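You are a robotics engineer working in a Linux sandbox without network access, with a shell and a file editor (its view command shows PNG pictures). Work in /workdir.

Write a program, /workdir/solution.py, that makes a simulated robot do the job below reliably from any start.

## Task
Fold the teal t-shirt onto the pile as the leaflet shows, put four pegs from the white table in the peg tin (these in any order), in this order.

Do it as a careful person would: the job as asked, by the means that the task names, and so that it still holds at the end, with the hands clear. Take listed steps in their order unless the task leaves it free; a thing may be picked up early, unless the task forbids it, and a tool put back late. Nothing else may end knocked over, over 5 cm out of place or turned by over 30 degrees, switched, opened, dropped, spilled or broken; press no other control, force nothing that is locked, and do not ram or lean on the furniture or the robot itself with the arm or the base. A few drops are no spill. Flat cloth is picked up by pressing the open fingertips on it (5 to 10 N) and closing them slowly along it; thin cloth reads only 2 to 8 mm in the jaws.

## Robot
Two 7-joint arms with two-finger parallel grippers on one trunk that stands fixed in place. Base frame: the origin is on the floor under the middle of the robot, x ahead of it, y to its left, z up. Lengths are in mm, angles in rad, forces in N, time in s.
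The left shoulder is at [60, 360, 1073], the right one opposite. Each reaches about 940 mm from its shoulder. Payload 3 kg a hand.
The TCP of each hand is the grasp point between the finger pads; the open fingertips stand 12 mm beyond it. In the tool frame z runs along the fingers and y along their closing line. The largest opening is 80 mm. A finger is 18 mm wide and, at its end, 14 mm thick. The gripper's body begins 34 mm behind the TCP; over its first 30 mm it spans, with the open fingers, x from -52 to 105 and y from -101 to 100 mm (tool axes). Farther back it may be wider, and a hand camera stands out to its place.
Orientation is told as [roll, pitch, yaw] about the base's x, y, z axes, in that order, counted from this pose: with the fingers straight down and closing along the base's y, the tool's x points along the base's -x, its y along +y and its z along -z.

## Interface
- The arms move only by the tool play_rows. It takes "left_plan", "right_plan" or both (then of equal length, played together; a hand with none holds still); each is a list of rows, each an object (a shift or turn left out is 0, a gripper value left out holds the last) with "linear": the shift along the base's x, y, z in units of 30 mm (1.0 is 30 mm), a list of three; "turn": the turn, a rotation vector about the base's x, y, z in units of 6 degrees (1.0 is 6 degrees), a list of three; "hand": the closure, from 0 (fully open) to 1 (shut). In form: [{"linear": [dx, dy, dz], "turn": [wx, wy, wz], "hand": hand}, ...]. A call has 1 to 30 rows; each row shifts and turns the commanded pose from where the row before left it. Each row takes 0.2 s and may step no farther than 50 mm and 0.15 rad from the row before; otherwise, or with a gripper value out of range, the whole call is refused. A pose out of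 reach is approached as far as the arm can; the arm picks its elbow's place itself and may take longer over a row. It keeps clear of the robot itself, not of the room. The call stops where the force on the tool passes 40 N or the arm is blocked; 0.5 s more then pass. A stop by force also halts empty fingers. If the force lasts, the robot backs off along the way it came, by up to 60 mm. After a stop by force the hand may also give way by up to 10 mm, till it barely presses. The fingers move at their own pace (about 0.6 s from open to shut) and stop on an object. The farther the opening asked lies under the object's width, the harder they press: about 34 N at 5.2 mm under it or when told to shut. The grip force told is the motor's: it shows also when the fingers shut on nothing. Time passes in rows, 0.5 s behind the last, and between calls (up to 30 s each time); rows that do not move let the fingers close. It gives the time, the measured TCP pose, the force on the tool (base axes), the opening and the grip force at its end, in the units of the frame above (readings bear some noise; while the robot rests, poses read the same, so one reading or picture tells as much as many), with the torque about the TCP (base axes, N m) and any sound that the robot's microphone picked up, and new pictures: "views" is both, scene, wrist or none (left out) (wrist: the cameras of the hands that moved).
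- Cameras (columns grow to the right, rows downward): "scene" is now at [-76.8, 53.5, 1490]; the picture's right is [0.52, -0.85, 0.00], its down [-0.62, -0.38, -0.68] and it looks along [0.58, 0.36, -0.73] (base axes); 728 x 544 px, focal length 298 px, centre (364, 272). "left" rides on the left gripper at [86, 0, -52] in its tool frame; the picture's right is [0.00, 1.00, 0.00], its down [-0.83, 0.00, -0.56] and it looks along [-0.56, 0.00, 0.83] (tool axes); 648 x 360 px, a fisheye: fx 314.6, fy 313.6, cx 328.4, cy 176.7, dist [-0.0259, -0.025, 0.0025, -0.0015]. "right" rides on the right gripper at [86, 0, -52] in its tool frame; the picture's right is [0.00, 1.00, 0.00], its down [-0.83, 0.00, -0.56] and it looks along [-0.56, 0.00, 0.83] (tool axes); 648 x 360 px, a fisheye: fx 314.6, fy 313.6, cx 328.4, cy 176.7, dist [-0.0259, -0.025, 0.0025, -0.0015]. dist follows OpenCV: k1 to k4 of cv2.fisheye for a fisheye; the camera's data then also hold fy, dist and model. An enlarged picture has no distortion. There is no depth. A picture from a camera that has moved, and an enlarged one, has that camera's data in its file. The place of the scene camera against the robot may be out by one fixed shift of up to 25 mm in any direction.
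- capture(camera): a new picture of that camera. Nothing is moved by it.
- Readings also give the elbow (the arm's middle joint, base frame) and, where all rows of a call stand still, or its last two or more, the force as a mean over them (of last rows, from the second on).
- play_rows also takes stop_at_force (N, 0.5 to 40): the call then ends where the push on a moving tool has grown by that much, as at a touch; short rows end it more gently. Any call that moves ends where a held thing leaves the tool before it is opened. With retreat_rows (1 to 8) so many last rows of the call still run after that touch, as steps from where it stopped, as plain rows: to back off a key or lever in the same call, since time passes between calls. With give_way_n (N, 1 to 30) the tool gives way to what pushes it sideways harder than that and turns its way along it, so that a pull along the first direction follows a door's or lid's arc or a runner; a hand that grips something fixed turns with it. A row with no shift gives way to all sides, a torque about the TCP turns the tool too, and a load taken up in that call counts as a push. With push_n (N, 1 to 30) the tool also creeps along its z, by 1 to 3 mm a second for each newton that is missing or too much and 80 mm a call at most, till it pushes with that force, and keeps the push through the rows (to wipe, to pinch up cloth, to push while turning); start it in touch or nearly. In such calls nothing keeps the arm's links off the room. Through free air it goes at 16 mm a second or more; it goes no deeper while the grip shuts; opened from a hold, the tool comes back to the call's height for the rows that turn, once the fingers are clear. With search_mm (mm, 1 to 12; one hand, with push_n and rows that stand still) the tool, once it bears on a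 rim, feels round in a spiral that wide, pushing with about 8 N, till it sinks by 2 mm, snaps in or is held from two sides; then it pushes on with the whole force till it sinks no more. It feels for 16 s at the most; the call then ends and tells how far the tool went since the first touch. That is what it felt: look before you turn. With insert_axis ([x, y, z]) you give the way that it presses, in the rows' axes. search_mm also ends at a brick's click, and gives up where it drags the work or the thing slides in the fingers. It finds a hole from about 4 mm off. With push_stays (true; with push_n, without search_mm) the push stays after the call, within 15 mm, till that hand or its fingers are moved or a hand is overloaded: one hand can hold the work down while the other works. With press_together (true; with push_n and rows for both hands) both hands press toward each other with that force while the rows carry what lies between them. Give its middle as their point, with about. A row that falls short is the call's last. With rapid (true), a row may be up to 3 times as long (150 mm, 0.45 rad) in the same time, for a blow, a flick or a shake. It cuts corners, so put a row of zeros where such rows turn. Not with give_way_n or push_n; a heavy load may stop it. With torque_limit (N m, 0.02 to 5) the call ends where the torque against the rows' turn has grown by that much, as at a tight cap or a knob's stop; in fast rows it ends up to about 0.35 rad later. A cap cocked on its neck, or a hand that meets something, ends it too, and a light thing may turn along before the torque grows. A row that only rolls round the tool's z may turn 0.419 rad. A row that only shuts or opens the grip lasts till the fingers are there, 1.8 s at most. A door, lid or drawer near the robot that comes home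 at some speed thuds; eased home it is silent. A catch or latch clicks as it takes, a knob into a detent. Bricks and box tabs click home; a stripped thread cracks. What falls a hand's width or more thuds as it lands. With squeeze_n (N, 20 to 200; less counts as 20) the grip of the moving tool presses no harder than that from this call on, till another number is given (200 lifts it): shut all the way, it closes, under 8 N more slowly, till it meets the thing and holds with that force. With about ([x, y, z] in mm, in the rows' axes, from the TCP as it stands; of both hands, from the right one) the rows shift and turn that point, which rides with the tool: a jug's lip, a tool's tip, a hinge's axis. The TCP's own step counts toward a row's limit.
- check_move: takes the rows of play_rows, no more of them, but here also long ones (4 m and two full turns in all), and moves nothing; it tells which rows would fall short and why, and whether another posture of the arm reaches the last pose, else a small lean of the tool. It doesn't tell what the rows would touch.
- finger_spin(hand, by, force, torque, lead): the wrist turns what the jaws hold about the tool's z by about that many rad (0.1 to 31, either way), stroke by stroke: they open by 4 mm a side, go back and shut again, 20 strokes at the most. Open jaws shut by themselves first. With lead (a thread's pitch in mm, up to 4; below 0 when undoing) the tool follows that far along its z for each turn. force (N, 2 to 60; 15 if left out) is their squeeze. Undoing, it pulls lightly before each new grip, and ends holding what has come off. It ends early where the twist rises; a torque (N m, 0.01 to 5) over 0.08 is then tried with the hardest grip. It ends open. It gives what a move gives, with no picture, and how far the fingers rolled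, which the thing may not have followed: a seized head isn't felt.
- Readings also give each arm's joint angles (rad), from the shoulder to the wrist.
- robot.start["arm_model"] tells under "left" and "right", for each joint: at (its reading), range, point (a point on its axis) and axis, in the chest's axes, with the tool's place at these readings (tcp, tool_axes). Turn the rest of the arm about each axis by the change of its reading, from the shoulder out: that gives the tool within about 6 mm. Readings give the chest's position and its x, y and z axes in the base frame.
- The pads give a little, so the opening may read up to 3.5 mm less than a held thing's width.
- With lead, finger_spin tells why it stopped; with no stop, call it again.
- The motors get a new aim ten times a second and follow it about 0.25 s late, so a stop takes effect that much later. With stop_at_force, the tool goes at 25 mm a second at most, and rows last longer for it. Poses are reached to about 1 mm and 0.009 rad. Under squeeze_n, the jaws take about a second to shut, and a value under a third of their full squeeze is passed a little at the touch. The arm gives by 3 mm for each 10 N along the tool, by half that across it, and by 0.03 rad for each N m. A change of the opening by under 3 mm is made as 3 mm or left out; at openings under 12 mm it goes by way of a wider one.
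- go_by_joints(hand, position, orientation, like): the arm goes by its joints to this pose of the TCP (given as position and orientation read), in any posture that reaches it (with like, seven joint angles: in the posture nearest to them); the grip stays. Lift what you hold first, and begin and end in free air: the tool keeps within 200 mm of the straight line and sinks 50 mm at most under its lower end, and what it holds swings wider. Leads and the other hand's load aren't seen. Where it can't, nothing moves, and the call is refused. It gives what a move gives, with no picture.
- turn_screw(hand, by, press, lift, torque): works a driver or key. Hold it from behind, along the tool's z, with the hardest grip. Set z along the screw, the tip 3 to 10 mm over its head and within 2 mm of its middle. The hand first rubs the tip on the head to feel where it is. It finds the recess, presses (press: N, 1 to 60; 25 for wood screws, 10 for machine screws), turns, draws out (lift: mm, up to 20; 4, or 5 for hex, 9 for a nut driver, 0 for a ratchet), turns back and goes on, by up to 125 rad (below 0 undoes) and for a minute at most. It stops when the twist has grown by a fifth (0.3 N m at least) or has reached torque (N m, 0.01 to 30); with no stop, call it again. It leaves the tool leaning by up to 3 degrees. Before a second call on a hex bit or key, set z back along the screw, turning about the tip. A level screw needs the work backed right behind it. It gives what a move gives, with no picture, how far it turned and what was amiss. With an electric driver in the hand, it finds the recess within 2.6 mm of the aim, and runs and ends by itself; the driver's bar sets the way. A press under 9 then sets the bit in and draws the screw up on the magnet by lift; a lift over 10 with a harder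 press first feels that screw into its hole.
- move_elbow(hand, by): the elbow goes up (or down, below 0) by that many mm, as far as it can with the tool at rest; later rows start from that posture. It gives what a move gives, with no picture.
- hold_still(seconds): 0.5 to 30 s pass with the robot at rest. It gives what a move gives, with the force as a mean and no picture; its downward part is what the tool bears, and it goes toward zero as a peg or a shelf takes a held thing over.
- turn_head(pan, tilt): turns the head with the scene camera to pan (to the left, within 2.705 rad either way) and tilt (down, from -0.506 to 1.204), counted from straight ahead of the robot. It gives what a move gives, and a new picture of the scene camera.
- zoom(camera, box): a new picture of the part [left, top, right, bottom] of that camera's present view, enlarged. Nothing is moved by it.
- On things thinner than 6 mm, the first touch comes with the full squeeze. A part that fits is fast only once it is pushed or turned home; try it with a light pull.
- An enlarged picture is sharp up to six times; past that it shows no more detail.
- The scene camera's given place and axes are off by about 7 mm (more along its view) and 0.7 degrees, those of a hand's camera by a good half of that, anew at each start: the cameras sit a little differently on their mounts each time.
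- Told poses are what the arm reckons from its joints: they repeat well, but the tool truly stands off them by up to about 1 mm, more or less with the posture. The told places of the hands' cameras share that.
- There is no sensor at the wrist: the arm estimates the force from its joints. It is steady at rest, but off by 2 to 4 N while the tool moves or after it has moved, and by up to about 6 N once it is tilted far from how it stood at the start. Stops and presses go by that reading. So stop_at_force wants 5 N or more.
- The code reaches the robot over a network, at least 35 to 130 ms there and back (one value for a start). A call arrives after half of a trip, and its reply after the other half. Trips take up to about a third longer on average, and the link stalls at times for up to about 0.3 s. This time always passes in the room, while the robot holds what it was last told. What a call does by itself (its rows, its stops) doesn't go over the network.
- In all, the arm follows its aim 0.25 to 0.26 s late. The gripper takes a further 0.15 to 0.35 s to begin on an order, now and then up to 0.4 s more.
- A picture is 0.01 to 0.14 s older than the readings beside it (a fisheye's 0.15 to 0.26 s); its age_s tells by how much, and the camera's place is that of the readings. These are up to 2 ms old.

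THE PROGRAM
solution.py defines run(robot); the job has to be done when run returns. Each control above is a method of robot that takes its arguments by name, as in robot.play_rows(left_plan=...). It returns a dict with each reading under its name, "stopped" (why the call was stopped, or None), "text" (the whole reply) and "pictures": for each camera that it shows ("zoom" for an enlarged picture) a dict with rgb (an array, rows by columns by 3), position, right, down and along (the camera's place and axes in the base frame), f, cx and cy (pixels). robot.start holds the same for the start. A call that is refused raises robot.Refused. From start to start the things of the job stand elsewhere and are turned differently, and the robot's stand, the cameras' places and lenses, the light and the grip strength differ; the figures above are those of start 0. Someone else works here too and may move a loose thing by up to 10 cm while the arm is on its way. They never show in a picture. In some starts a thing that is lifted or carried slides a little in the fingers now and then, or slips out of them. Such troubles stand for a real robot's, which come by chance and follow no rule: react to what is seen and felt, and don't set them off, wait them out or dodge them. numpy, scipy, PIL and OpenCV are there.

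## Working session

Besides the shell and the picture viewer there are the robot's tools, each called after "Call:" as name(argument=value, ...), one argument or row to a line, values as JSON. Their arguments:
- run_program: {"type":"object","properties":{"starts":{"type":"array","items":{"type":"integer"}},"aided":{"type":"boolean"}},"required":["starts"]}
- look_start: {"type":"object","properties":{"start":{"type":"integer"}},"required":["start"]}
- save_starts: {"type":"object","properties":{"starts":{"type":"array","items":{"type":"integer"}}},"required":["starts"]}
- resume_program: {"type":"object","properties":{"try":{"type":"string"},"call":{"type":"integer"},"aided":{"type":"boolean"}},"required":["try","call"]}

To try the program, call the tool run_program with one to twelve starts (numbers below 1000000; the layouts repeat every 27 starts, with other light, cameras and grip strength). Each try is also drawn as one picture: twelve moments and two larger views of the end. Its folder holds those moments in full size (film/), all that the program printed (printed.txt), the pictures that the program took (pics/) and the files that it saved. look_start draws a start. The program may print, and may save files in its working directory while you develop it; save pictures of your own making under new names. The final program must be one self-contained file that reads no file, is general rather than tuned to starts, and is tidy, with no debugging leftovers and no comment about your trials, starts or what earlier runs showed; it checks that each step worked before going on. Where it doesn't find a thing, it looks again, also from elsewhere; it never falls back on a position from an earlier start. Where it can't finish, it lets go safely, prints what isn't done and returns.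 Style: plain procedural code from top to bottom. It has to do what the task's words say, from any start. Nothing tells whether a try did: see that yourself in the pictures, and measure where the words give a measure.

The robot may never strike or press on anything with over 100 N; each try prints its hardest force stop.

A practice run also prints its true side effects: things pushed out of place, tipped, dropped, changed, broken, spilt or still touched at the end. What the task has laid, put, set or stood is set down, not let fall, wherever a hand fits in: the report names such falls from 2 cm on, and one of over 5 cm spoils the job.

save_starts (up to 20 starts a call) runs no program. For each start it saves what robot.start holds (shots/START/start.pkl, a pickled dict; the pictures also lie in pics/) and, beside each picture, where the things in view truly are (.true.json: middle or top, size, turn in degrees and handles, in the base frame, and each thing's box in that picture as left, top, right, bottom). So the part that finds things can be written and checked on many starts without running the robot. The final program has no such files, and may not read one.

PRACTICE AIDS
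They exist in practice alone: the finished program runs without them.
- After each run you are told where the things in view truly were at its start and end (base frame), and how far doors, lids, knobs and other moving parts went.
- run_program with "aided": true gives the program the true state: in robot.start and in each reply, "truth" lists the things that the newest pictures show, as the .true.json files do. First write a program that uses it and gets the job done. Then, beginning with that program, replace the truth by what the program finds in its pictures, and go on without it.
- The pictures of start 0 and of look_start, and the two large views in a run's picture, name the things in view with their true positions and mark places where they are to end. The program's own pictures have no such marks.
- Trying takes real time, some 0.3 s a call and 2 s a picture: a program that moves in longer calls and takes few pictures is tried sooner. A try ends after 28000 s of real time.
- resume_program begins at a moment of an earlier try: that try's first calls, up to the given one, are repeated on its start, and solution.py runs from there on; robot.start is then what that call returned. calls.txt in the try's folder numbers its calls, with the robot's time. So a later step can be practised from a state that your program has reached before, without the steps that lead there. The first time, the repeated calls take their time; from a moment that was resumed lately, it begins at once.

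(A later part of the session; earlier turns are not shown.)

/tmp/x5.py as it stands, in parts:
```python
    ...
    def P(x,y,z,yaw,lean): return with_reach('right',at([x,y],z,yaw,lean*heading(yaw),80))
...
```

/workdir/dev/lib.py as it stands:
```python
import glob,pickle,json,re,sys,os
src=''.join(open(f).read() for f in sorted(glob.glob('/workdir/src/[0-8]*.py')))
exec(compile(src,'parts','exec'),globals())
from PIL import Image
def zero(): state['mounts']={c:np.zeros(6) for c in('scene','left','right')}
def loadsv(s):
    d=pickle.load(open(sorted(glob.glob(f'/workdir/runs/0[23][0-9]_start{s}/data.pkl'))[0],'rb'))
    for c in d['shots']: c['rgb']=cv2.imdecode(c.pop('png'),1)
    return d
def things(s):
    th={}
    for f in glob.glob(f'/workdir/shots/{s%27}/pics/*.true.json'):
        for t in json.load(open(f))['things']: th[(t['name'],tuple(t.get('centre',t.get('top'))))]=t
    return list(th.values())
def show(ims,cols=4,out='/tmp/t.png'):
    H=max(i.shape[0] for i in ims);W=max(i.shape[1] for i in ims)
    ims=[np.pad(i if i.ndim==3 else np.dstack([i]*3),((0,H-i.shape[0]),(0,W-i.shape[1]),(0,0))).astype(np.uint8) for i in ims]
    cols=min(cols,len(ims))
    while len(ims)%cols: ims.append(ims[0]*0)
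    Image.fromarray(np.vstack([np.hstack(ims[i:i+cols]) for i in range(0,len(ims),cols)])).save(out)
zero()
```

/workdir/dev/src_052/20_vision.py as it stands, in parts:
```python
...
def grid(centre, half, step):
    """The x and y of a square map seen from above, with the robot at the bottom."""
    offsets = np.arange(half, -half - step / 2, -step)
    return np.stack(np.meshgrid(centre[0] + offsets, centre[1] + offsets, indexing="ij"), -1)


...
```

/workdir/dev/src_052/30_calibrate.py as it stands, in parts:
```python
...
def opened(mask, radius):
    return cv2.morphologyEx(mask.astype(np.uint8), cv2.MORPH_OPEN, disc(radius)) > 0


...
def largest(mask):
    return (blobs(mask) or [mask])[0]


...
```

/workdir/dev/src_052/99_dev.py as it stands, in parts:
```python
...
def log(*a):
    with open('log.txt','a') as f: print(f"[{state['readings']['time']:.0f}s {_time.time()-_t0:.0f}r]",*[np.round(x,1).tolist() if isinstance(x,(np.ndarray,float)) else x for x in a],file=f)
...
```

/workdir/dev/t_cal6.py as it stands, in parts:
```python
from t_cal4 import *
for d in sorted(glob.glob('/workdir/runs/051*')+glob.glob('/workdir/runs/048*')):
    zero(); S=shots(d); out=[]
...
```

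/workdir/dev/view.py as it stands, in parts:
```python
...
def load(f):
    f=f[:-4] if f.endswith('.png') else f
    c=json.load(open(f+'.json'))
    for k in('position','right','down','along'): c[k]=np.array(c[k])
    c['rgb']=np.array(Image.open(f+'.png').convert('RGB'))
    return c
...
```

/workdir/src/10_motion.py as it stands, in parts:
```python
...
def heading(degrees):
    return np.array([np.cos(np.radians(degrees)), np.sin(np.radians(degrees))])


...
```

```bash
cd /workdir; cat runs/053*/log.txt | cut -c1-170 | grep -v "1100\|900,"; cd dev; cat pile.py; grep -H "ONPILE\|MISFIT" ../runs/048*/log.txt ../runs/049*/log.txt ../runs/05[01]*/log.txt | cut -c9-200
```

```text
[7s 7r] push [350.0, -300.0, 766.9, 7.0, 4.7, -0.7, 80.0]
[11s 10r] #5 r [350, -300, 820, 7, 5, -1] F[1.2, -1.2, 1.1] o80.0 g0.0 J[-1.0, -0.1, 1.4, 3.0, 0.7, 0.1, -0.4] 
[14s 12r] #6 r [350, -300, 767, 7, 5, -1] F[0.0, -1.2, 0.1] o80.0 g0.1 J[-1.5, -0.6, 2.1, 2.8, 1.8, 0.4, -1.1] 
[17s 14r] #7 r [419, -291, 762, 7, 10, 0] F[1.5, -0.4, 0.3] o80.0 g0.0 J[-1.6, -0.7, 2.2, 2.7, 1.8, 0.5, -1.2] 
[17s 14r] [-1.6, -0.7, 2.2, 2.7, 1.8, 0.5, -1.2]
[19s 15r] #8 r [419, -291, 901, 7, 10, 0] F[2.1, -0.8, -0.5] o80.0 g0.1 J[-0.9, -0.6, 1.3, 2.8, 1.1, 0.6, -0.7] 
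[25s 20r] push [400.0, -380.0, 764.4, -4.0, 7.7, -0.7, 80.0]
[28s 22r] #11 r [400, -380, 820, -4, 7, -1] F[1.9, 1.3, -0.7] o80.0 g0.0 
[31s 24r] #12 r [400, -381, 764, -4, 8, -1] F[2.1, -0.1, 1.7] o80.0 g0.1 
[34s 26r] #13 r [471, -385, 761, -4, 13, -1] F[0.0, -2.4, -1.5] o80.0 g0.1 
[34s 26r] [0.1, 0.4, -0.3, 2.7, -0.6, -0.3, 0.6]
[36s 28r] #14 r [470, -385, 899, -4, 13, -1] F[0.6, 0.4, -1.8] o80.0 g0.1 
[38s 29r] push [445.0, -299.0, 761.5, 7.0, 11.2, 1.1, 80.0]
[41s 32r] #16 r [445, -299, 820, 7, 11, 1] F[1.0, -0.3, 0.4] o80.0 g0.0 
[44s 35r] #17 r [445, -300, 762, 7, 11, 1] F[2.1, -0.9, 0.0] o80.0 g0.0 J[0.6, 0.5, -0.6, 2.6, -1.2, -0.3, 1.2] 
[47s 37r] #18 r [506, -292, 759, 7, 16, 2] F[1.3, -0.6, 1.0] o80.0 g0.1 
[47s 37r] [0.6, 0.6, -0.6, 2.5, -1.1, -0.3, 1.1]
[49s 40r] #19 r [505, -292, 899, 7, 16, 2] F[1.7, -1.6, 0.0] o80.0 g0.1 J[-0.6, -0.0, 0.8, 2.7, 0.0, 0.1, 0.0] 
[52s 42r] push [480.0, -433.0, 759.5, -14.0, 13.4, -3.8, 80.0]
[55s 44r] #21 r [480, -433, 820, -14, 13, -4] F[-1.5, -0.2, 0.0] o80.0 g0.0 
[58s 47r] #22 r [480, -433, 760, -14, 13, -4] F[0.3, -1.1, 0.1] o80.0 g0.1 
[61s 51r] #23 r [606, -465, 757, -14, 19, -5] F[0.3, -0.6, -0.1] o80.0 g0.1 
[61s 51r] [-0.2, 0.6, -0.1, 2.2, -1.0, -0.1, 1.0]
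[67s 58r] []
from lib import *
S=int(sys.argv[2]); rows=[]
for p in sys.argv[1].split(','):
  for d in sorted(glob.glob('/workdir/runs/'+p),key=lambda d:(int(d.split('start')[-1])%3,d)):
    for f in sorted(glob.glob(d+'/pile*.pkl')):
        k=int(f[-6:-4]); ims=[]
        for j in (k-5,k-2,k-1,k,k+1):
            im=cv2.imread(d+'/note%02d.jpg'%j)[...,::-1]
            if j==k-5: im=im[40:560,170:430]
            if j==k-1: im=im[100:550,100:500]
            if j==k-2: im=im[60:540,90:510]
            im=cv2.resize(im,(S*im.shape[1]//im.shape[0],S),interpolation=cv2.INTER_AREA).copy(); cv2.putText(im,d.split('start')[-1]+':%d'%j,(2,S-6),0,0.5,(255,255,0),1); ims.append(im)
        rows.append(np.hstack(ims))
show(rows,int(sys.argv[3]) if len(sys.argv)>3 else 2)
048_start13/log.txt:[373s 1904r] ONPILE edges [-1.0, -1.6, -11.0, -6.2] bulges [1.0, 2.6, 0.0, 2.2] askew 1.5 bare 7.0 creased 2.2
048_start13/log.txt:[373s 1904r] MISFIT 77.5
048_start16/log.txt:[548s 2462r] ONPILE edges [7.0, -5.0, -15.6, -3.6] bulges [0.0, 0.0, 0.6, 2.6] askew 1.1 bare 8.0 creased 1.5
048_start16/log.txt:[548s 2462r] MISFIT 89.1
048_start18/log.txt:[434s 2237r] ONPILE edges [0.4, 4.0, -12.0, -6.0] bulges [0.6, 2.0, 0.0, 0.0] askew 6.3 bare 5.1 creased 3.0
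048_start18/log.txt:[434s 2237r] MISFIT 63.2
048_start2/log.txt:[640s 3058r] MISFIT inf
048_start21/log.txt:[496s 2241r] ONPILE edges [-15.6, -9.0, -5.0, -4.0] bulges [0.6, 1.0, 1.0, 1.0] askew 0.7 bare 6.4 creased 3.3
048_start21/log.txt:[496s 2241r] MISFIT 93.6
048_start22/log.txt:[522s 2281r] ONPILE edges [-12.8, -10.0, -2.0, -7.6] bulges [2.8, 1.0, 0.0, 2.6] askew 6.2 bare 2.4 creased 2.0
048_start22/log.txt:[522s 2281r] MISFIT 80.0
048_start23/log.txt:[849s 3796r] ONPILE edges [-7.0, -6.2, -27.0, -1.0] bulges [1.0, 2.2, 0.0, 1.0] askew 4.4 bare 6.8 creased 3.9
048_start23/log.txt:[849s 3796r] MISFIT 154.5
048_start6/log.txt:[534s 2447r] ONPILE edges [16.4, -10.2, -49.0, 20.4] bulges [2.6, 4.2, 1.0, 2.6] askew 2.9 bare 11.8 creased 2.4
048_start6/log.txt:[534s 2447r] MISFIT 257.9
048_start8/log.txt:[687s 2995r] ONPILE edges [4.0, -7.6, -15.0, -1.6] bulges [1.0, 2.6, 0.0, 1.6] askew 4.4 bare 7.2 creased 2.3
048_start8/log.txt:[687s 2995r] MISFIT 80.4
048_start9/log.txt:[718s 2735r] ONPILE edges [-12.2, -9.0, -1.0, 2.0] bulges [6.2, 3.0, 1.0, 0.0] askew 1.1 bare 8.5 creased 2.6
048_start9/log.txt:[718s 2735r] MISFIT 94.9
051_start32/log.txt:[654s 2641r] ONPILE edges [-4.0, -9.0, -11.0, -8.2] bulges [0.0, 3.0, 0.0, 2.2] askew 2.5 bare 3.9 creased 1.1
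051_start32/log.txt:[654s 2641r] MISFIT 78.2
051_start33/log.txt:[1860s 6941r] ONPILE edges [6.0, 2.8, -17.0, -4.0] bulges [0.0, 4.2, 0.0, 0.0] askew 4.8 bare 7.3 creased 1.6
051_start33/log.txt:[1860s 6941r] MISFIT 89.5
051_start37/log.txt:[441s 1758r] ONPILE edges [-4.0, -1.0, -9.0, -9.0] bulges [3.0, 2.0, 0.0, 0.0] askew 5.4 bare 6.0 creased 0.9
051_start37/log.txt:[441s 1758r] MISFIT 66.2
051_start38/log.txt:[485s 1831r] ONPILE edges [-8.0, -1.0, -12.0, 0.0] bulges [5.0, 2.0, 0.0, 0.0] askew 4.0 bare 5.5 creased 1.1
051_start38/log.txt:[485s 1831r] MISFIT 90.9
051_start39/log.txt:[747s 3070r] ONPILE edges [11.0, 1.0, -14.0, 1.4] bulges [1.0, 1.0, 1.0, 0.6] askew 8.7 bare 8.3 creased 5.3
051_start39/log.txt:[747s 3070r] MISFIT 106.0
051_start39/log.txt:[2506s 8616r] MISFIT inf
051_start44/log.txt:[673s 2483r] ONPILE edges [11.0, 8.4, -26.0, -5.0] bulges [6.0, 3.6, 0.0, 0.0] askew 1.9 bare 9.8 creased 0.1
051_start44/log.txt:[673s 2483r] MISFIT 136.8
051_start44/log.txt:[1299s 4708r] ONPILE edges [-6.0, -4.0, -9.2, -19.0] bulges [2.0, 0.0, 3.2, 1.0] askew 0.7 bare 9.3 creased 0.9
051_start44/log.txt:[1299s 4708r] MISFIT 104.5
051_start47/log.txt:[431s 1812r] ONPILE edges [6.0, -7.6, -17.0, -7.0] bulges [1.0, 2.6, 1.0, 2.0] askew 6.9 bare 5.4 creased 2.7
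051_start47/log.txt:[431s 1812r] MISFIT 89.5
051_start51/log.txt:[413s 1749r] ONPILE edges [11.8, 8.4, -32.0, -9.2] bulges [5.2, 1.6, 1.0, 2.2] askew 1.9 bare 9.0 creased 1.2
051_start51/log.txt:[413s 1749r] MISFIT 168.4
051_start51/log.txt:[1338s 5395r] ONPILE edges [3.0, 6.0, -17.0, 3.0] bulges [1.0, 1.0, 0.0, 1.0] askew 0.0 bare 6.1 creased 3.1
051_start51/log.txt:[1338s 5395r] MISFIT 89.5
051_start53/log.txt:[472s 1896r] ONPILE edges [-14.2, -7.6, -5.0, -3.6] bulges [6.2, 1.6, 0.0, 2.6] askew 1.9 bare 9.3 creased 1.3
051_start53/log.txt:[472s 1896r] MISFIT 103.7
051_start53/log.txt:[1116s 4487r] ONPILE edges [0.4, -8.0, -18.6, 0.0] bulges [0.6, 0.0, 0.6, 0.0] askew 8.9 bare 7.1 creased 1.4
051_start53/log.txt:[1116s 4487r] MISFIT 97.9
```

```bash
cd /workdir/dev; python3 pile.py '051*' 200 4; echo ok
```

```text
ok
```

View /tmp/t.png

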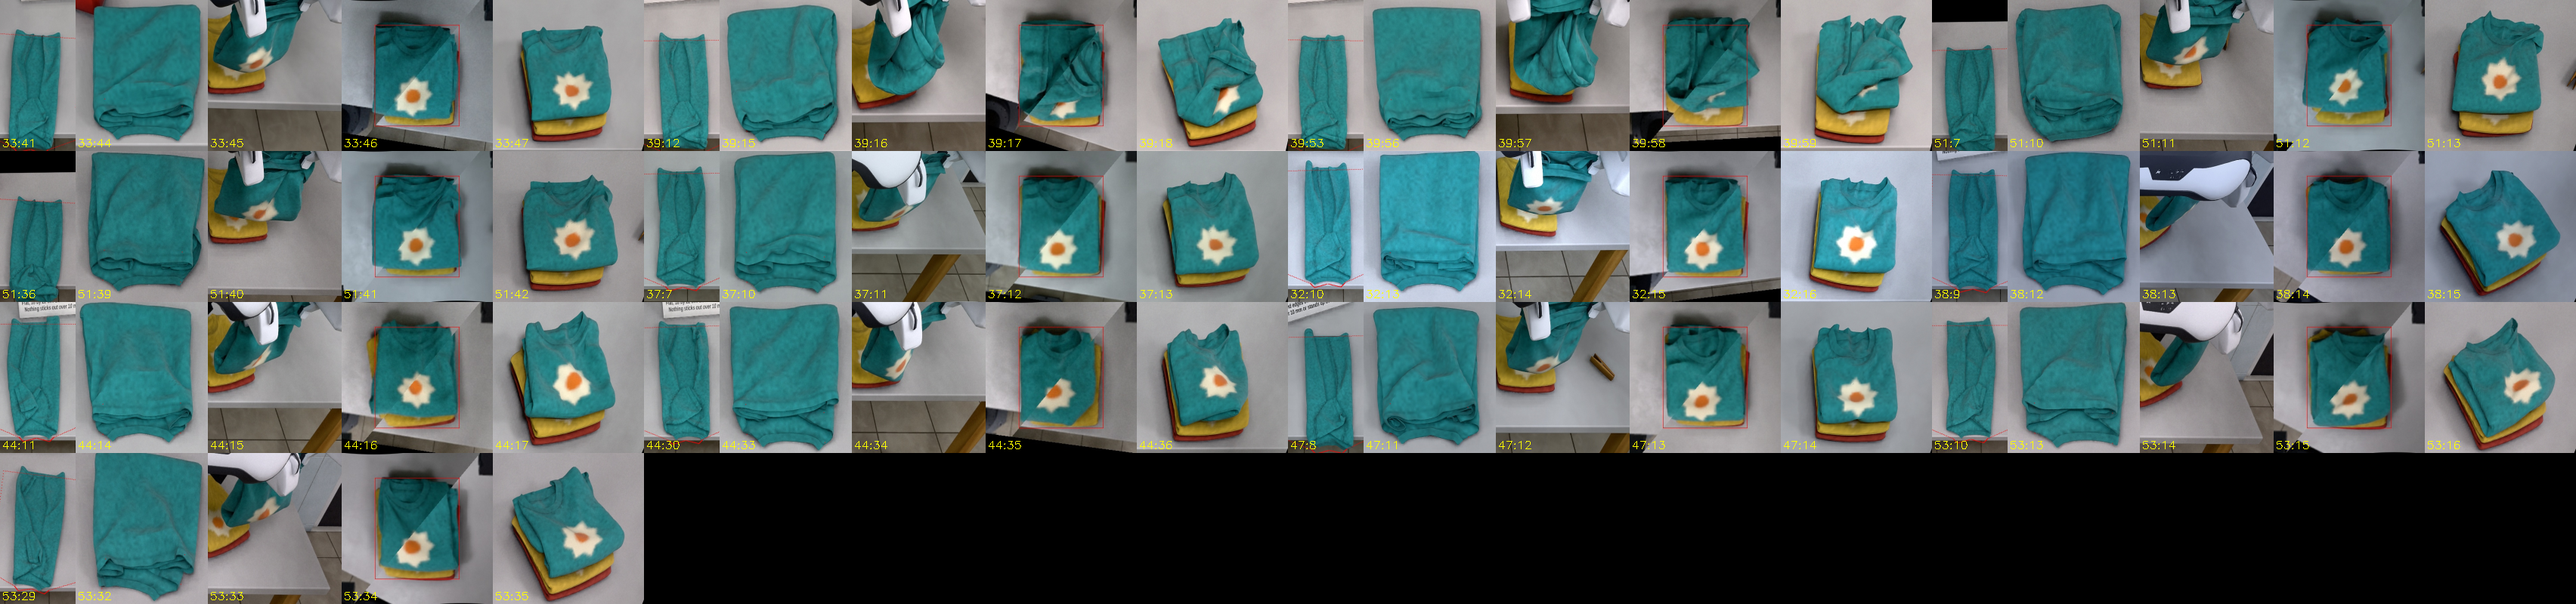

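```bash
cd /workdir/dev; cat > /tmp/v.py <<'E'
from lib import *
import re
ims=[]
for d in sorted(glob.glob('/workdir/runs/051*')+glob.glob('/workdir/runs/048*')):
    L=open(d+'/log.txt').read().split('\n')
    for f in sorted(glob.glob(d+'/pile*.pkl')):
        k=int(f[-6:-4]); i=[j for j,l in enumerate(L) if 'NOTE %d '%(k-2) in l][0]
        h=[j for j,l in enumerate(L) if 'HANG %d '%(k-1) in l][0]
        m=[l for l in L[h:] if 'MISFIT' in l][0].split()[-1]
        ops=[re.findall(r' o([\d.]+)',l) for l in L[i:h] if '#' in l]
        zs=[l for l in L[i:h] if '#' in l]
        print(d[-11:],k,m,re.sub(r'np.float64','',L[i-1])[12:90]); 
        for l in zs[-5:]: print('     ',re.sub(r' g[\d.]+| J\[.*?\]','',l)[12:170])
        if '051' in d:
            im=cv2.imread(d+'/note%02d.jpg'%(k-2))[...,::-1][300:560,110:490].copy(); cv2.putText(im,d.split('start')[-1]+':%d %s'%(k,m),(2,20),0,0.6,(255,255,0),2); ims.append(im)
show(ims,5)
E
PYTHONPATH=. python3 /tmp/v.py | sed -n '1,200p' | cut -c1-170 | awk 'NR%6==1 || NR%6==4 || NR%6==0'
```

```text
Traceback (most recent call last):
  File "/tmp/v.py", line 1, in <module>
    from lib import *
  File "/workdir/dev/lib.py", line 3, in <module>
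    exec(compile(src,'parts','exec'),globals())
    ~~~~^^^^^^^^^^^^^^^^^^^^^^^^^^^^^^^^^^^^^^^
  File "parts", line 6, in <module>
    def loadsv(s):
    ^^^^^^^^^^
ModuleNotFoundError: No module named 'cv2'
```

View /tmp/t.png

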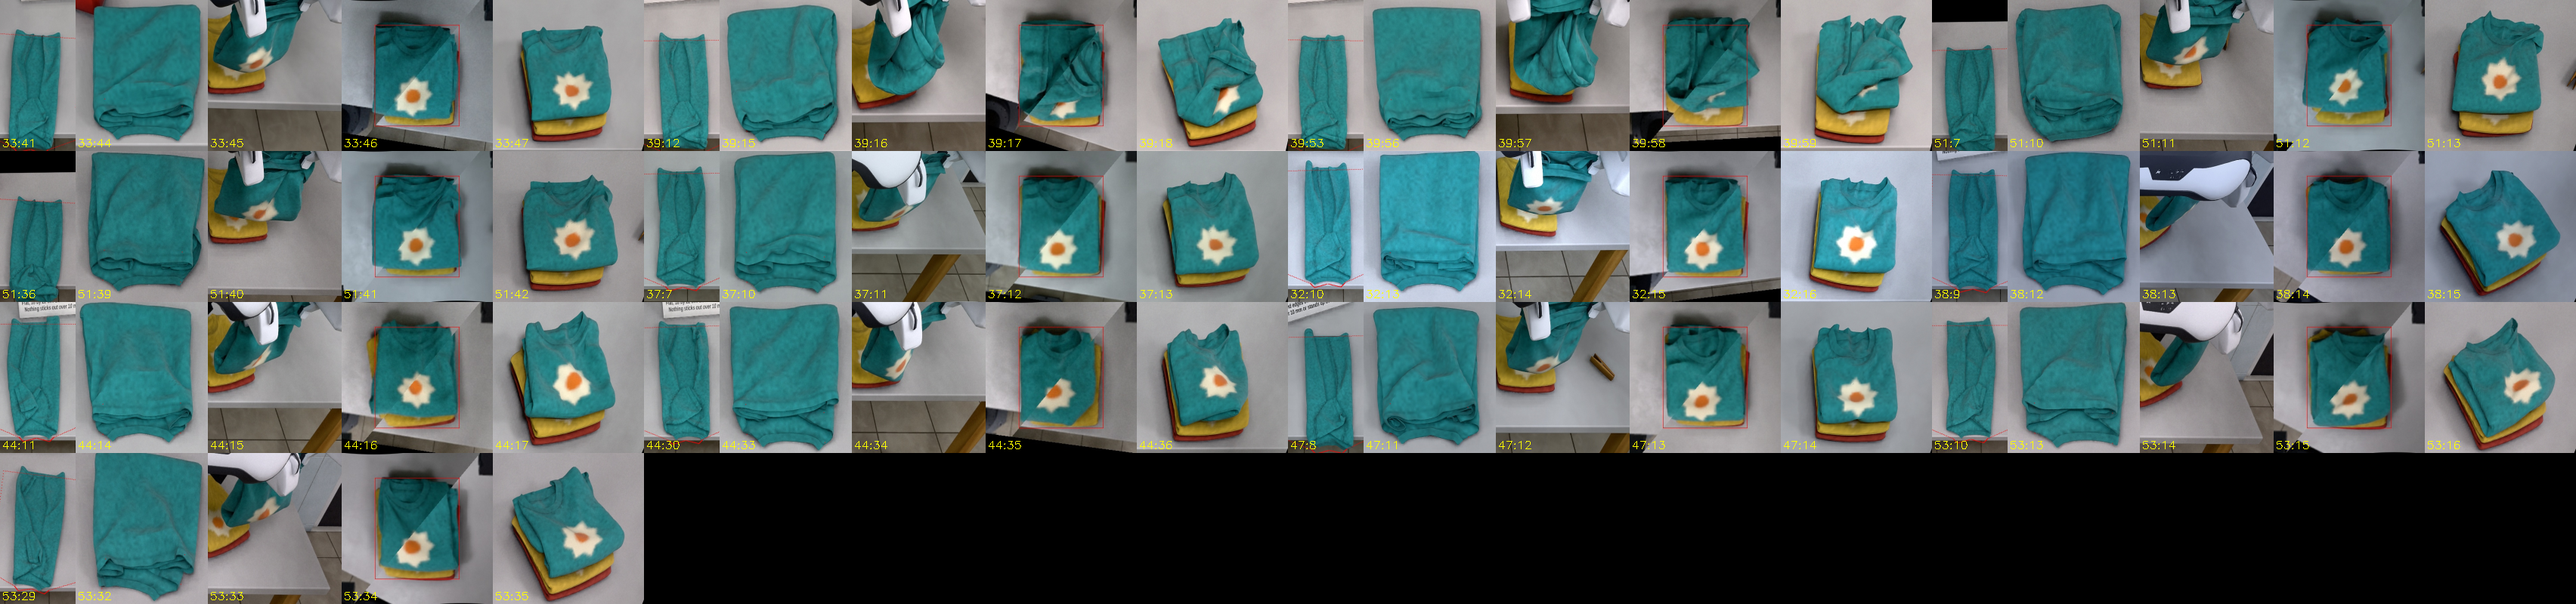

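```bash
cd /workdir/dev; cp /tmp/v.py bites.py; python3 bites.py | cut -c1-170 | awk 'NR%6==1 || NR%6==4 || NR%6==0'
```

```text
048_start13 13 77.5  edges {'left': (3.960945095262388), 'right': (-1.3173475079592796)} length 22
       #216 l [440, 70, 760, -90, 5, -12] F[1.8, -0.8, 11.9] o5.9 r [431, -69, 757, 90, 5, 12] F[4.0, 0.5, 5.9] o6.7 
       #218 l [387, -280, 1037, -78, 3, -16] F[0.0, -0.3, 0.6] o5.5 r [422, -415, 1037, 102, -4, 16] F[-1.1, 1.6, 0.0] o6.3 
048_start16 15 89.1  edges {'left': (6.022160654163444), 'right': (-4.382653829541834)} length 225
       #294 l [451, 63, 760, -90, 6, -12] F[1.2, -1.5, 11.6] o8.4 r [441, -75, 759, 90, 5, 12] F[0.9, -1.8, 8.9] o7.6 
       #296 l [404, -399, 1037, -59, 9, -15] F[0.6, -1.0, -0.2] o7.6 r [485, -515, 1038, 121, -9, 14] F[0.4, -1.1, -0.3] o6.8 
048_start18 12 63.2  edges {'left': (5.4025600223512305), 'right': (3.9396808846501408)} length 23
       #250 l [444, 36, 760, -89, 6, -12] F[4.4, -0.6, 8.3] o7.6 r [442, -102, 759, 91, 5, 12] F[0.2, -1.5, 8.8] o8.3 
       #252 l [376, -291, 1036, -82, 2, -16] F[1.1, -0.7, -1.0] o7.2 r [396, -430, 1037, 98, -2, 17] F[0.0, -0.5, 0.1] o7.6 
/048_start2 18 inf  edges {'left': (-7.745495901949958), 'right': (3.6902185290699996)} length 22
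       #359 l [468, 82, 758, -88, 6, -12] F[1.8, 0.5, 4.7] o2.8 r [484, -58, 760, 92, 5, 13] F[-0.9, 1.8, 9.5] o7.6 
       #361 l [384, -202, 1036, -95, -2, -17] F[0.2, 0.7, -0.1] o2.5 r [358, -340, 1036, 85, 1, 17] F[0.6, -0.9, 0.2] o7.6 
048_start21 13 93.6  edges {'left': (2.3311216385232636), 'right': (-10.581402284313205)} length 2
       #278 l [447, 24, 760, -88, 6, -12] F[-0.5, -1.9, 10.2] o6.3 r [439, -115, 759, 92, 5, 13] F[-0.6, 0.8, 7.6] o7.0 
       #280 l [354, -268, 1036, -86, 1, -17] F[1.1, -0.9, -2.0] o5.5 r [376, -407, 1037, 94, -1, 17] F[-0.3, 2.3, -1.6] o7.0 
048_start22 13 80.0  edges {'left': (2.1026388311586217), 'right': (-9.772707970076805)} length 23
       #294 l [538, 106, 759, -89, 6, -12] F[2.6, 0.3, 7.2] o8.1 r [529, -33, 760, 90, 5, 12] F[2.5, -0.1, 6.4] o7.8 
       #296 l [422, -209, 1037, -82, 2, -16] F[2.5, -0.3, -0.4] o7.6 r [452, -345, 1036, 98, -2, 17] F[-1.2, 3.0, -3.6] o6.9 
048_start23 18 154.5  edges {'left': (0.31734322947516214), 'right': (6.097090744903705)} length 23
       #484 l [604, 182, 760, -91, 5, -12] F[-0.3, -0.8, 7.9] o8.9 r [608, 42, 760, 90, 6, 12] F[-2.5, 0.0, 9.3] o8.5 
       #486 l [510, -159, 1037, -79, 3, -17] F[-0.6, -1.0, -2.0] o8.1 r [532, -297, 1036, 101, -3, 16] F[-2.8, 1.5, -1.6] o7.8 
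/048_start6 12 257.9  edges {'left': (3.360784858979368), 'right': (4.832722998454345)} length 223.
       #285 l [579, 140, 760, -94, 5, -12] F[-1.9, 2.0, 11.4] o7.8 r [569, 0, 759, 85, 7, 12] F[0.9, -3.0, 8.7] o6.5 
       #287 l [450, -202, 1037, -80, 3, -17] F[-1.1, 0.1, -0.7] o7.5 r [472, -342, 1037, 100, -3, 17] F[-0.1, -1.2, 0.1] o5.7 
/048_start8 16 80.4  edges {'left': (-5.243588415530938), 'right': (6.299643255522577)} length 227
       #362 l [490, 74, 759, -92, 5, -12] F[0.6, -1.2, 8.9] o7.2 r [496, -66, 758, 87, 6, 12] F[1.4, 1.5, 7.8] o7.5 
       #364 l [415, -182, 1037, -102, -3, -16] F[0.5, -1.0, -1.1] o6.8 r [374, -318, 1037, 78, 3, 17] F[1.4, 2.2, -2.5] o7.2 
/048_start9 17 94.9  edges {'left': (-9.781531828595593), 'right': (3.2293695160198417)} length 23
       #385 l [461, 110, 760, -99, 4, -13] F[0.6, -0.2, 12.8] o6.5 r [451, -29, 760, 81, 7, 11] F[0.5, 0.4, 9.1] o8.9 
       #387 l [372, -254, 1037, -88, 1, -17] F[-0.8, -0.6, 0.9] o4.8 r [363, -394, 1036, 92, 0, 17] F[1.7, -1.6, -3.2] o7.9 
051_start32 15 78.2  edges {'left': (4.180644264772026), 'right': (0.8650602077744914)} length 234
       #371 l [452, 64, 760, -89, 6, -12] F[0.8, -0.7, 13.0] o8.3 r [453, -75, 759, 91, 5, 13] F[0.9, 1.2, 8.8] o7.4 
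       #373 l [372, -234, 1036, -97, -2, -17] F[-1.0, -1.1, -0.4] o7.4 r [359, -373, 1036, 83, 2, 17] F[1.5, 2.6, -0.2] o7.0 
051_start33 46 89.5 ] edges {'left': (3.6105815109849084), 'right': (-1.0820420307850322)} length 
      ] #1011 l [537, 148, 760, -94, 5, -13] F[0.9, 1.0, 11.0] o7.7 r [523, 12, 761, 86, 6, 12] F[1.4, 0.3, 14.1] o7.3 
      ] #1013 l [447, -204, 1038, -81, 3, -17] F[-0.1, 0.8, 0.3] o7.5 r [473, -341, 1037, 99, -3, 17] F[0.6, 0.0, 0.2] o6.2 
051_start37 12 66.2  edges {'left': (4.077656715180764), 'right': (-5.342655760843459)} length 232
       #240 l [459, 34, 760, -89, 6, -12] F[2.1, -0.8, 13.1] o9.0 r [450, -106, 759, 90, 6, 13] F[-0.4, -1.8, 10.3] o7.7 
       #242 l [365, -282, 1036, -81, 3, -17] F[0.6, 0.0, 0.1] o8.3 r [396, -418, 1036, 99, -3, 17] F[1.9, -1.4, 2.1] o7.0 
051_start38 14 90.9  edges {'left': (5.861758181011964), 'right': (-6.09935199365516)} length 233.
       #266 l [454, 61, 758, -91, 6, -12] F[2.3, -1.4, 8.4] o7.7 r [441, -78, 760, 89, 6, 12] F[-1.4, -0.1, 12.2] o6.6 
       #268 l [414, -396, 1038, -59, 8, -14] F[1.2, 0.6, -0.7] o6.8 r [496, -510, 1037, 121, -9, 14] F[-0.9, -0.7, 0.3] o5.9 
051_start39 17 106.0  edges {'left': (4.069165849931329), 'right': (-3.195625922780494)} length 225
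       #382 l [594, 261, 760, -89, 5, -12] F[-0.8, 0.3, 11.4] o6.8 r [589, 121, 761, 90, 5, 12] F[-1.9, -2.4, 9.3] o7.4 
       #384 l [493, -103, 1038, -72, 5, -16] F[1.5, 0.6, 0.5] o6.5 r [542, -233, 1038, 108, -5, 16] F[0.8, 0.4, 0.3] o6.5 
051_start39 58 inf ] edges {'left': (5.905340240682155), 'right': (5.625421248197711)} length 222
      ] #1332 l [598, 208, 760, -91, 5, -12] F[-0.9, 1.1, 12.8] o6.5 r [596, 70, 761, 89, 6, 12] F[-0.6, -1.3, 10.2] o9.0 
      ] #1334 l [504, -79, 1037, -93, -1, -17] F[0.8, 2.3, 1.4] o5.3 r [497, -220, 1036, 87, 0, 17] F[2.0, 0.6, -1.4] o8.4 
051_start44 16 136.8  edges {'left': (1.9404841977144442), 'right': (4.003400531221075)} length 234
       #355 l [496, 76, 760, -90, 6, -12] F[1.0, -0.4, 11.3] o8.8 r [498, -62, 760, 90, 5, 12] F[0.7, -2.4, 11.1] o7.3 
       #357 l [414, -294, 1037, -81, 2, -17] F[-0.1, 1.2, 0.8] o4.5 r [434, -433, 1038, 99, -3, 17] F[1.5, -0.1, -0.5] o7.0 
051_start44 35 104.5 ] edges {'left': (3.5799592606978887), 'right': -15} length 229.7
      ] #702 l [504, 60, 760, -89, 6, -12] F[0.7, 1.7, 10.7] o7.3 r [490, -79, 759, 92, 5, 12] F[2.1, -0.2, 9.1] o7.7 
      ] #704 l [390, -275, 1037, -82, 2, -17] F[-0.4, 1.8, -0.4] o7.0 r [428, -412, 1038, 98, -2, 17] F[-0.1, -0.2, -1.1] o4.2 
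051_start47 13 89.5  edges {'left': (4.181759662511026), 'right': (-5.244250394112205)} length 226
       #244 l [446, 109, 759, -89, 6, -12] F[2.2, -0.5, 11.4] o8.5 r [439, -30, 760, 91, 5, 12] F[0.5, -3.5, 12.4] o8.2 
       #246 l [414, -192, 1037, -89, 0, -17] F[0.7, -3.1, 1.2] o7.9 r [427, -331, 1038, 92, 0, 17] F[-1.8, -0.2, -1.2] o7.6 
051_start51 12 168.4  edges {'left': (9.53789618718318), 'right': (5.846375461260443)} length 226.3
       #227 l [471, 82, 760, -89, 6, -12] F[0.7, 1.4, 10.8] o7.5 r [471, -56, 760, 92, 5, 13] F[2.3, 0.1, 12.7] o7.0 
       #229 l [437, -207, 1037, -91, 0, -17] F[0.1, 1.3, 1.2] o7.3 r [438, -348, 1036, 89, 0, 17] F[-0.5, 0.1, 0.4] o7.0 
051_start51 41 89.5 ] edges {'left': (3.5524892056205686), 'right': (7.72479958659042)} length 231
      ] #742 l [456, 96, 759, -93, 5, -12] F[0.5, 0.7, 10.6] o7.0 r [452, -42, 759, 87, 6, 12] F[0.9, -0.6, 8.3] o7.0 
      ] #744 l [443, -212, 1037, -86, 1, -17] F[1.5, -0.9, 0.7] o6.5 r [447, -352, 1037, 94, -1, 17] F[-1.0, 0.7, 1.3] o6.8 
051_start53 15 103.7  edges {'left': (4.049510360078661), 'right': -15} length 233.1
       #253 l [506, 81, 759, -89, 6, -12] F[2.2, -1.5, 7.6] o7.3 r [488, -57, 759, 90, 5, 12] F[-1.9, -1.3, 6.4] o6.6 
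       #255 l [458, -346, 1038, -63, 8, -15] F[-0.3, -0.4, -1.7] o6.3 r [540, -460, 1037, 117, -8, 15] F[-0.5, -0.4, -0.3] o4.9 
051_start53 34 97.9 ] edges {'left': (-12.970040327734452), 'right': (12.0)} length 234.8
      ] #599 l [500, 78, 759, -97, 4, -13] F[-0.2, 0.7, 8.5] o8.0 r [507, -64, 758, 83, 7, 11] F[-0.5, 3.7, 5.3] o8.4 
      ] #601 l [477, -336, 1037, -63, 8, -15] F[-0.9, -0.4, -2.2] o7.3 r [520, -471, 1038, 117, -8, 15] F[-0.4, 3.4, -2.3] o7.3 
```

View /tmp/t.png

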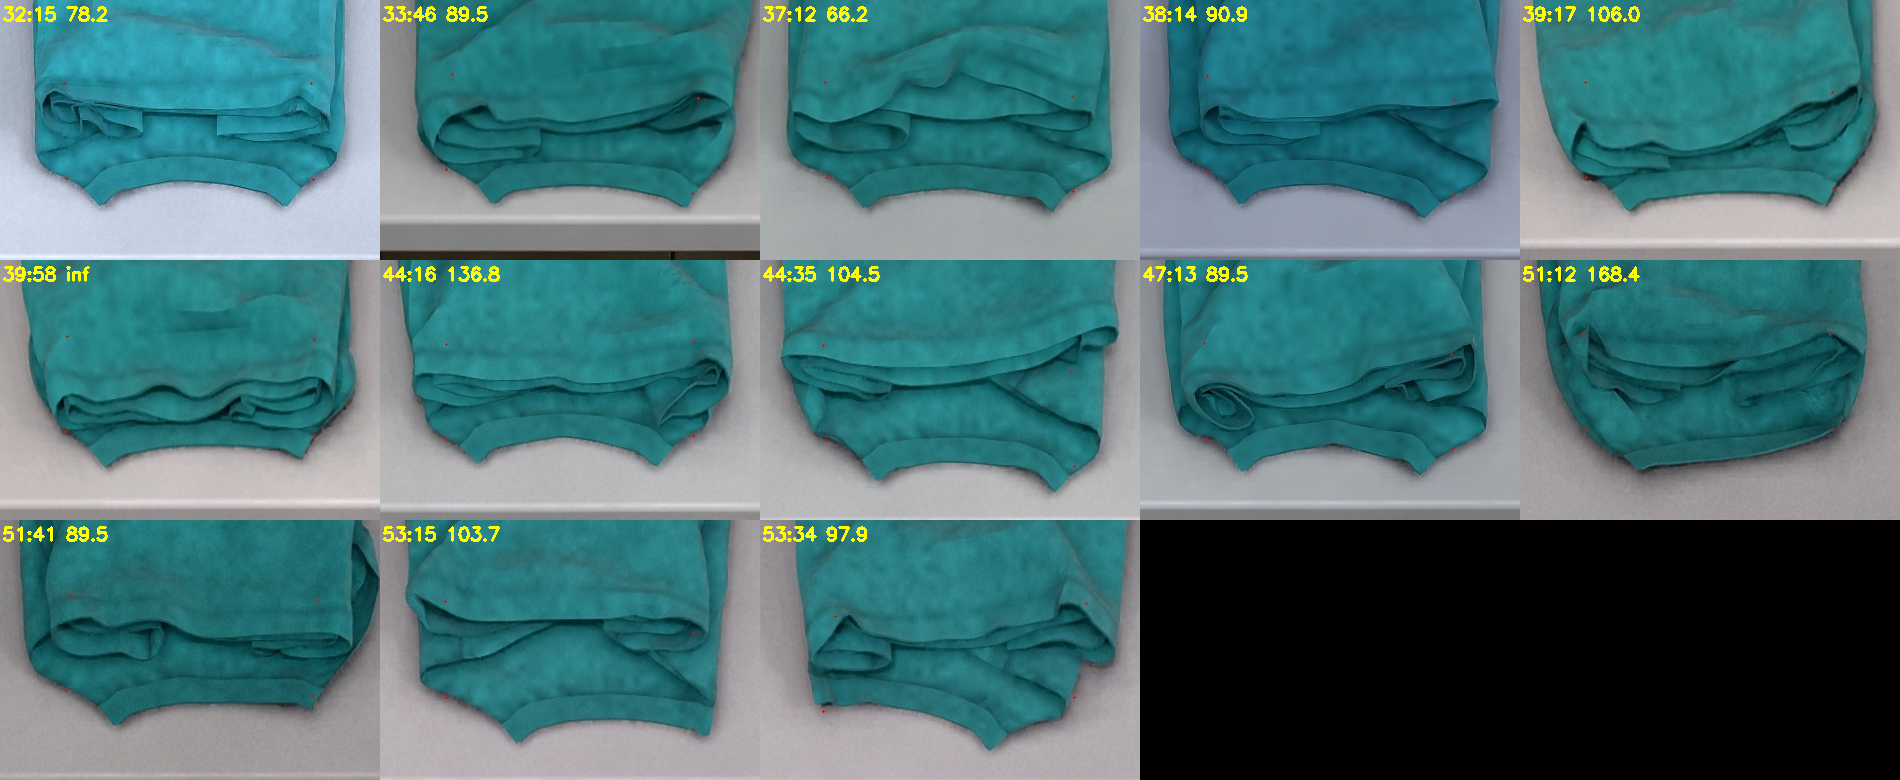

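```bash
cd /workdir/dev; cat > t_corner.py <<'E'
from lib import *
import re,pickle
places=grid([0,0],200,1.0); ims=[]
for d in sorted(glob.glob('/workdir/runs/051*')+glob.glob('/workdir/runs/048*')):
    L=open(d+'/log.txt').read().split('\n')
    for f in sorted(glob.glob(d+'/pile*.pkl')):
        k=int(f[-6:-4]); P=pickle.load(open(f,'rb'))
        m=np.unpackbits(P['shirt'])[:places[...,0].size].reshape(places.shape[:2])>0
        h=[j for j,l in enumerate(L) if 'HANG %d '%(k-1) in l][0]
        mf=[l for l in L[h:] if 'MISFIT' in l][0].split()[-1]
        pts=places[m]; sides=[]
        for way in (0,90,180,270):
            out,along=pts@heading(way),pts@heading(way+90)
            sides.append([out[np.abs(along-p)<3].max(initial=0) for p in np.linspace(*np.percentile(along,[6,94]),25)])
        r=np.percentile(sides,85,axis=1)
        cut=[(r[i]+r[(i+1)%4])/2**.5-(pts@heading(45+90*i)).max() for i in range(4)]
        cut2=[(114+95)/2**.5-(pts@heading(45+90*i)).max() for i in range(4)]
        im=cv2.imread(d+'/note%02d.jpg'%k)[...,::-1].astype(float); mm=m[30:-30,30:-30]
        fl=opened(mm&(im[...,0]>0.85*im[...,1]),4); fl=largest(fl)
        t=[l for l in L[h:] if 'TRUE' in l][0]
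        print(d[-11:],k,mf,np.round(cut),np.round(cut2),fl.sum(), t[t.index('neck'):][:40])
        im=im.astype(np.uint8).copy(); cv2.putText(im,d.split('start')[-1]+':%d %s'%(k,mf),(2,20),0,0.6,(255,255,0),2); ims.append(im[:,30:-30])
show(ims,8)
E
python3 t_corner.py
```

```text
048_start13 13 77.5 [ 7.  8. 10. 24.] [ 9. 17. 23. 29.] 4777 neck [[89, 9, 803]] 825.0 yellow [] []
048_start16 15 89.1 [17. 10. 10. 22.] [16. 25. 24. 20.] 4780 neck [[85, 0, 799]] 827.0 yellow [[2, 3,
048_start18 12 63.2 [17.  9.  7. 17.] [13. 15. 20. 21.] 4752 neck [[65, 4, 817]] 827.0 yellow [[0, 4,
/048_start2 18 inf [20. 44. 35. 28.] [26. 16. -6. 21.] 0 neck [[-6, -86, 809]] 822.0 yellow [] []
048_start21 13 93.6 [ 9.  2.  9. 20.] [26. 12. 16. 34.] 5068 neck [[69, -4, 821]] 832.0 yellow [[2, 2
048_start22 13 80.0 [ 9.  5.  5. 14.] [25. 13. 11. 28.] 4980 neck [[91, -5, 798]] 817.0 yellow [] []
048_start23 18 154.5 [10.  8.  8. 17.] [19. 32. 28. 23.] 3679 neck [[73, -11, 816]] 834.0 yellow [] []
/048_start6 12 257.9 [13. 20. 19. 18.] [ 8. 62. 39. -8.] 3415 neck [[122, -36, 799]] 846.0 yellow [] [
/048_start8 16 80.4 [ 7.  6.  7. 19.] [ 9. 22. 19. 18.] 4591 neck [[72, 2, 819]] 835.0 yellow [] []
/048_start9 17 94.9 [15. 17.  5. 22.] [30. 24.  4. 29.] 4623 neck [[91, -3, 796]] 832.0 yellow [] []
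051_start32 15 78.2 [ 4.  4.  9. 16.] [13. 18. 23. 25.] 4497 neck [[95, -3, 798]] 816.0 yellow [[0, -
051_start33 46 89.5 [ 9. 10. 16. 24.] [ 3. 20. 30. 23.] 4299 neck [[97, -8, 788]] 820.0 yellow [] []
051_start37 12 66.2 [11. 14.  5. 21.] [14. 21. 18. 30.] 4349 neck [[96, -5, 789]] 817.0 yellow [] []
051_start38 14 90.9 [13.  5.  7. 21.] [20. 14. 16. 27.] 4316 neck [[97, -3, 794]] 816.0 yellow [[3, 4
051_start39 17 106.0 [10. 21. 15. 24.] [ 1. 30. 24. 15.] 1366 neck [[21, -63, 802]] 851.0 yellow [] []
051_start39 58 inf [13. 28. 21. 18.] [ 6. 57. 33. -7.] 93 neck [[68, -75, 800]] 839.0 yellow [] []
051_start44 16 136.8 [21.  7.  6. 21.] [ 8. 19. 28. 17.] 3920 neck [[116, 5, 789]] 820.0 yellow [] []
051_start44 35 104.5 [12.  7. 36. 16.] [19. 16. 56. 33.] 3345 neck [[95, -2, 783]] 841.0 yellow [] []
051_start47 13 89.5 [ 9. 12.  6. 23.] [11. 29. 23. 24.] 4596 neck [[93, 11, 793]] 818.0 yellow [] []
051_start51 12 168.4 [21. 14. 10. 13.] [ 6. 30. 39. 11.] 3469 neck [[111, -19, 805]] 817.0 yellow [] [
051_start51 41 89.5 [20.  9.  6. 19.] [13. 17. 16. 15.] 4114 neck [[90, -9, 789]] 821.0 yellow [] []
051_start53 15 103.7 [16. 12. 22.  9.] [31. 21. 28. 22.] 4607 neck [[92, -25, 791]] 829.0 yellow [] []
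051_start53 34 97.9 [ 7. 15.  8. 23.] [12. 34. 21. 23.] 4146 neck [[101, 21, 788]] 822.0 yellow [] []
```

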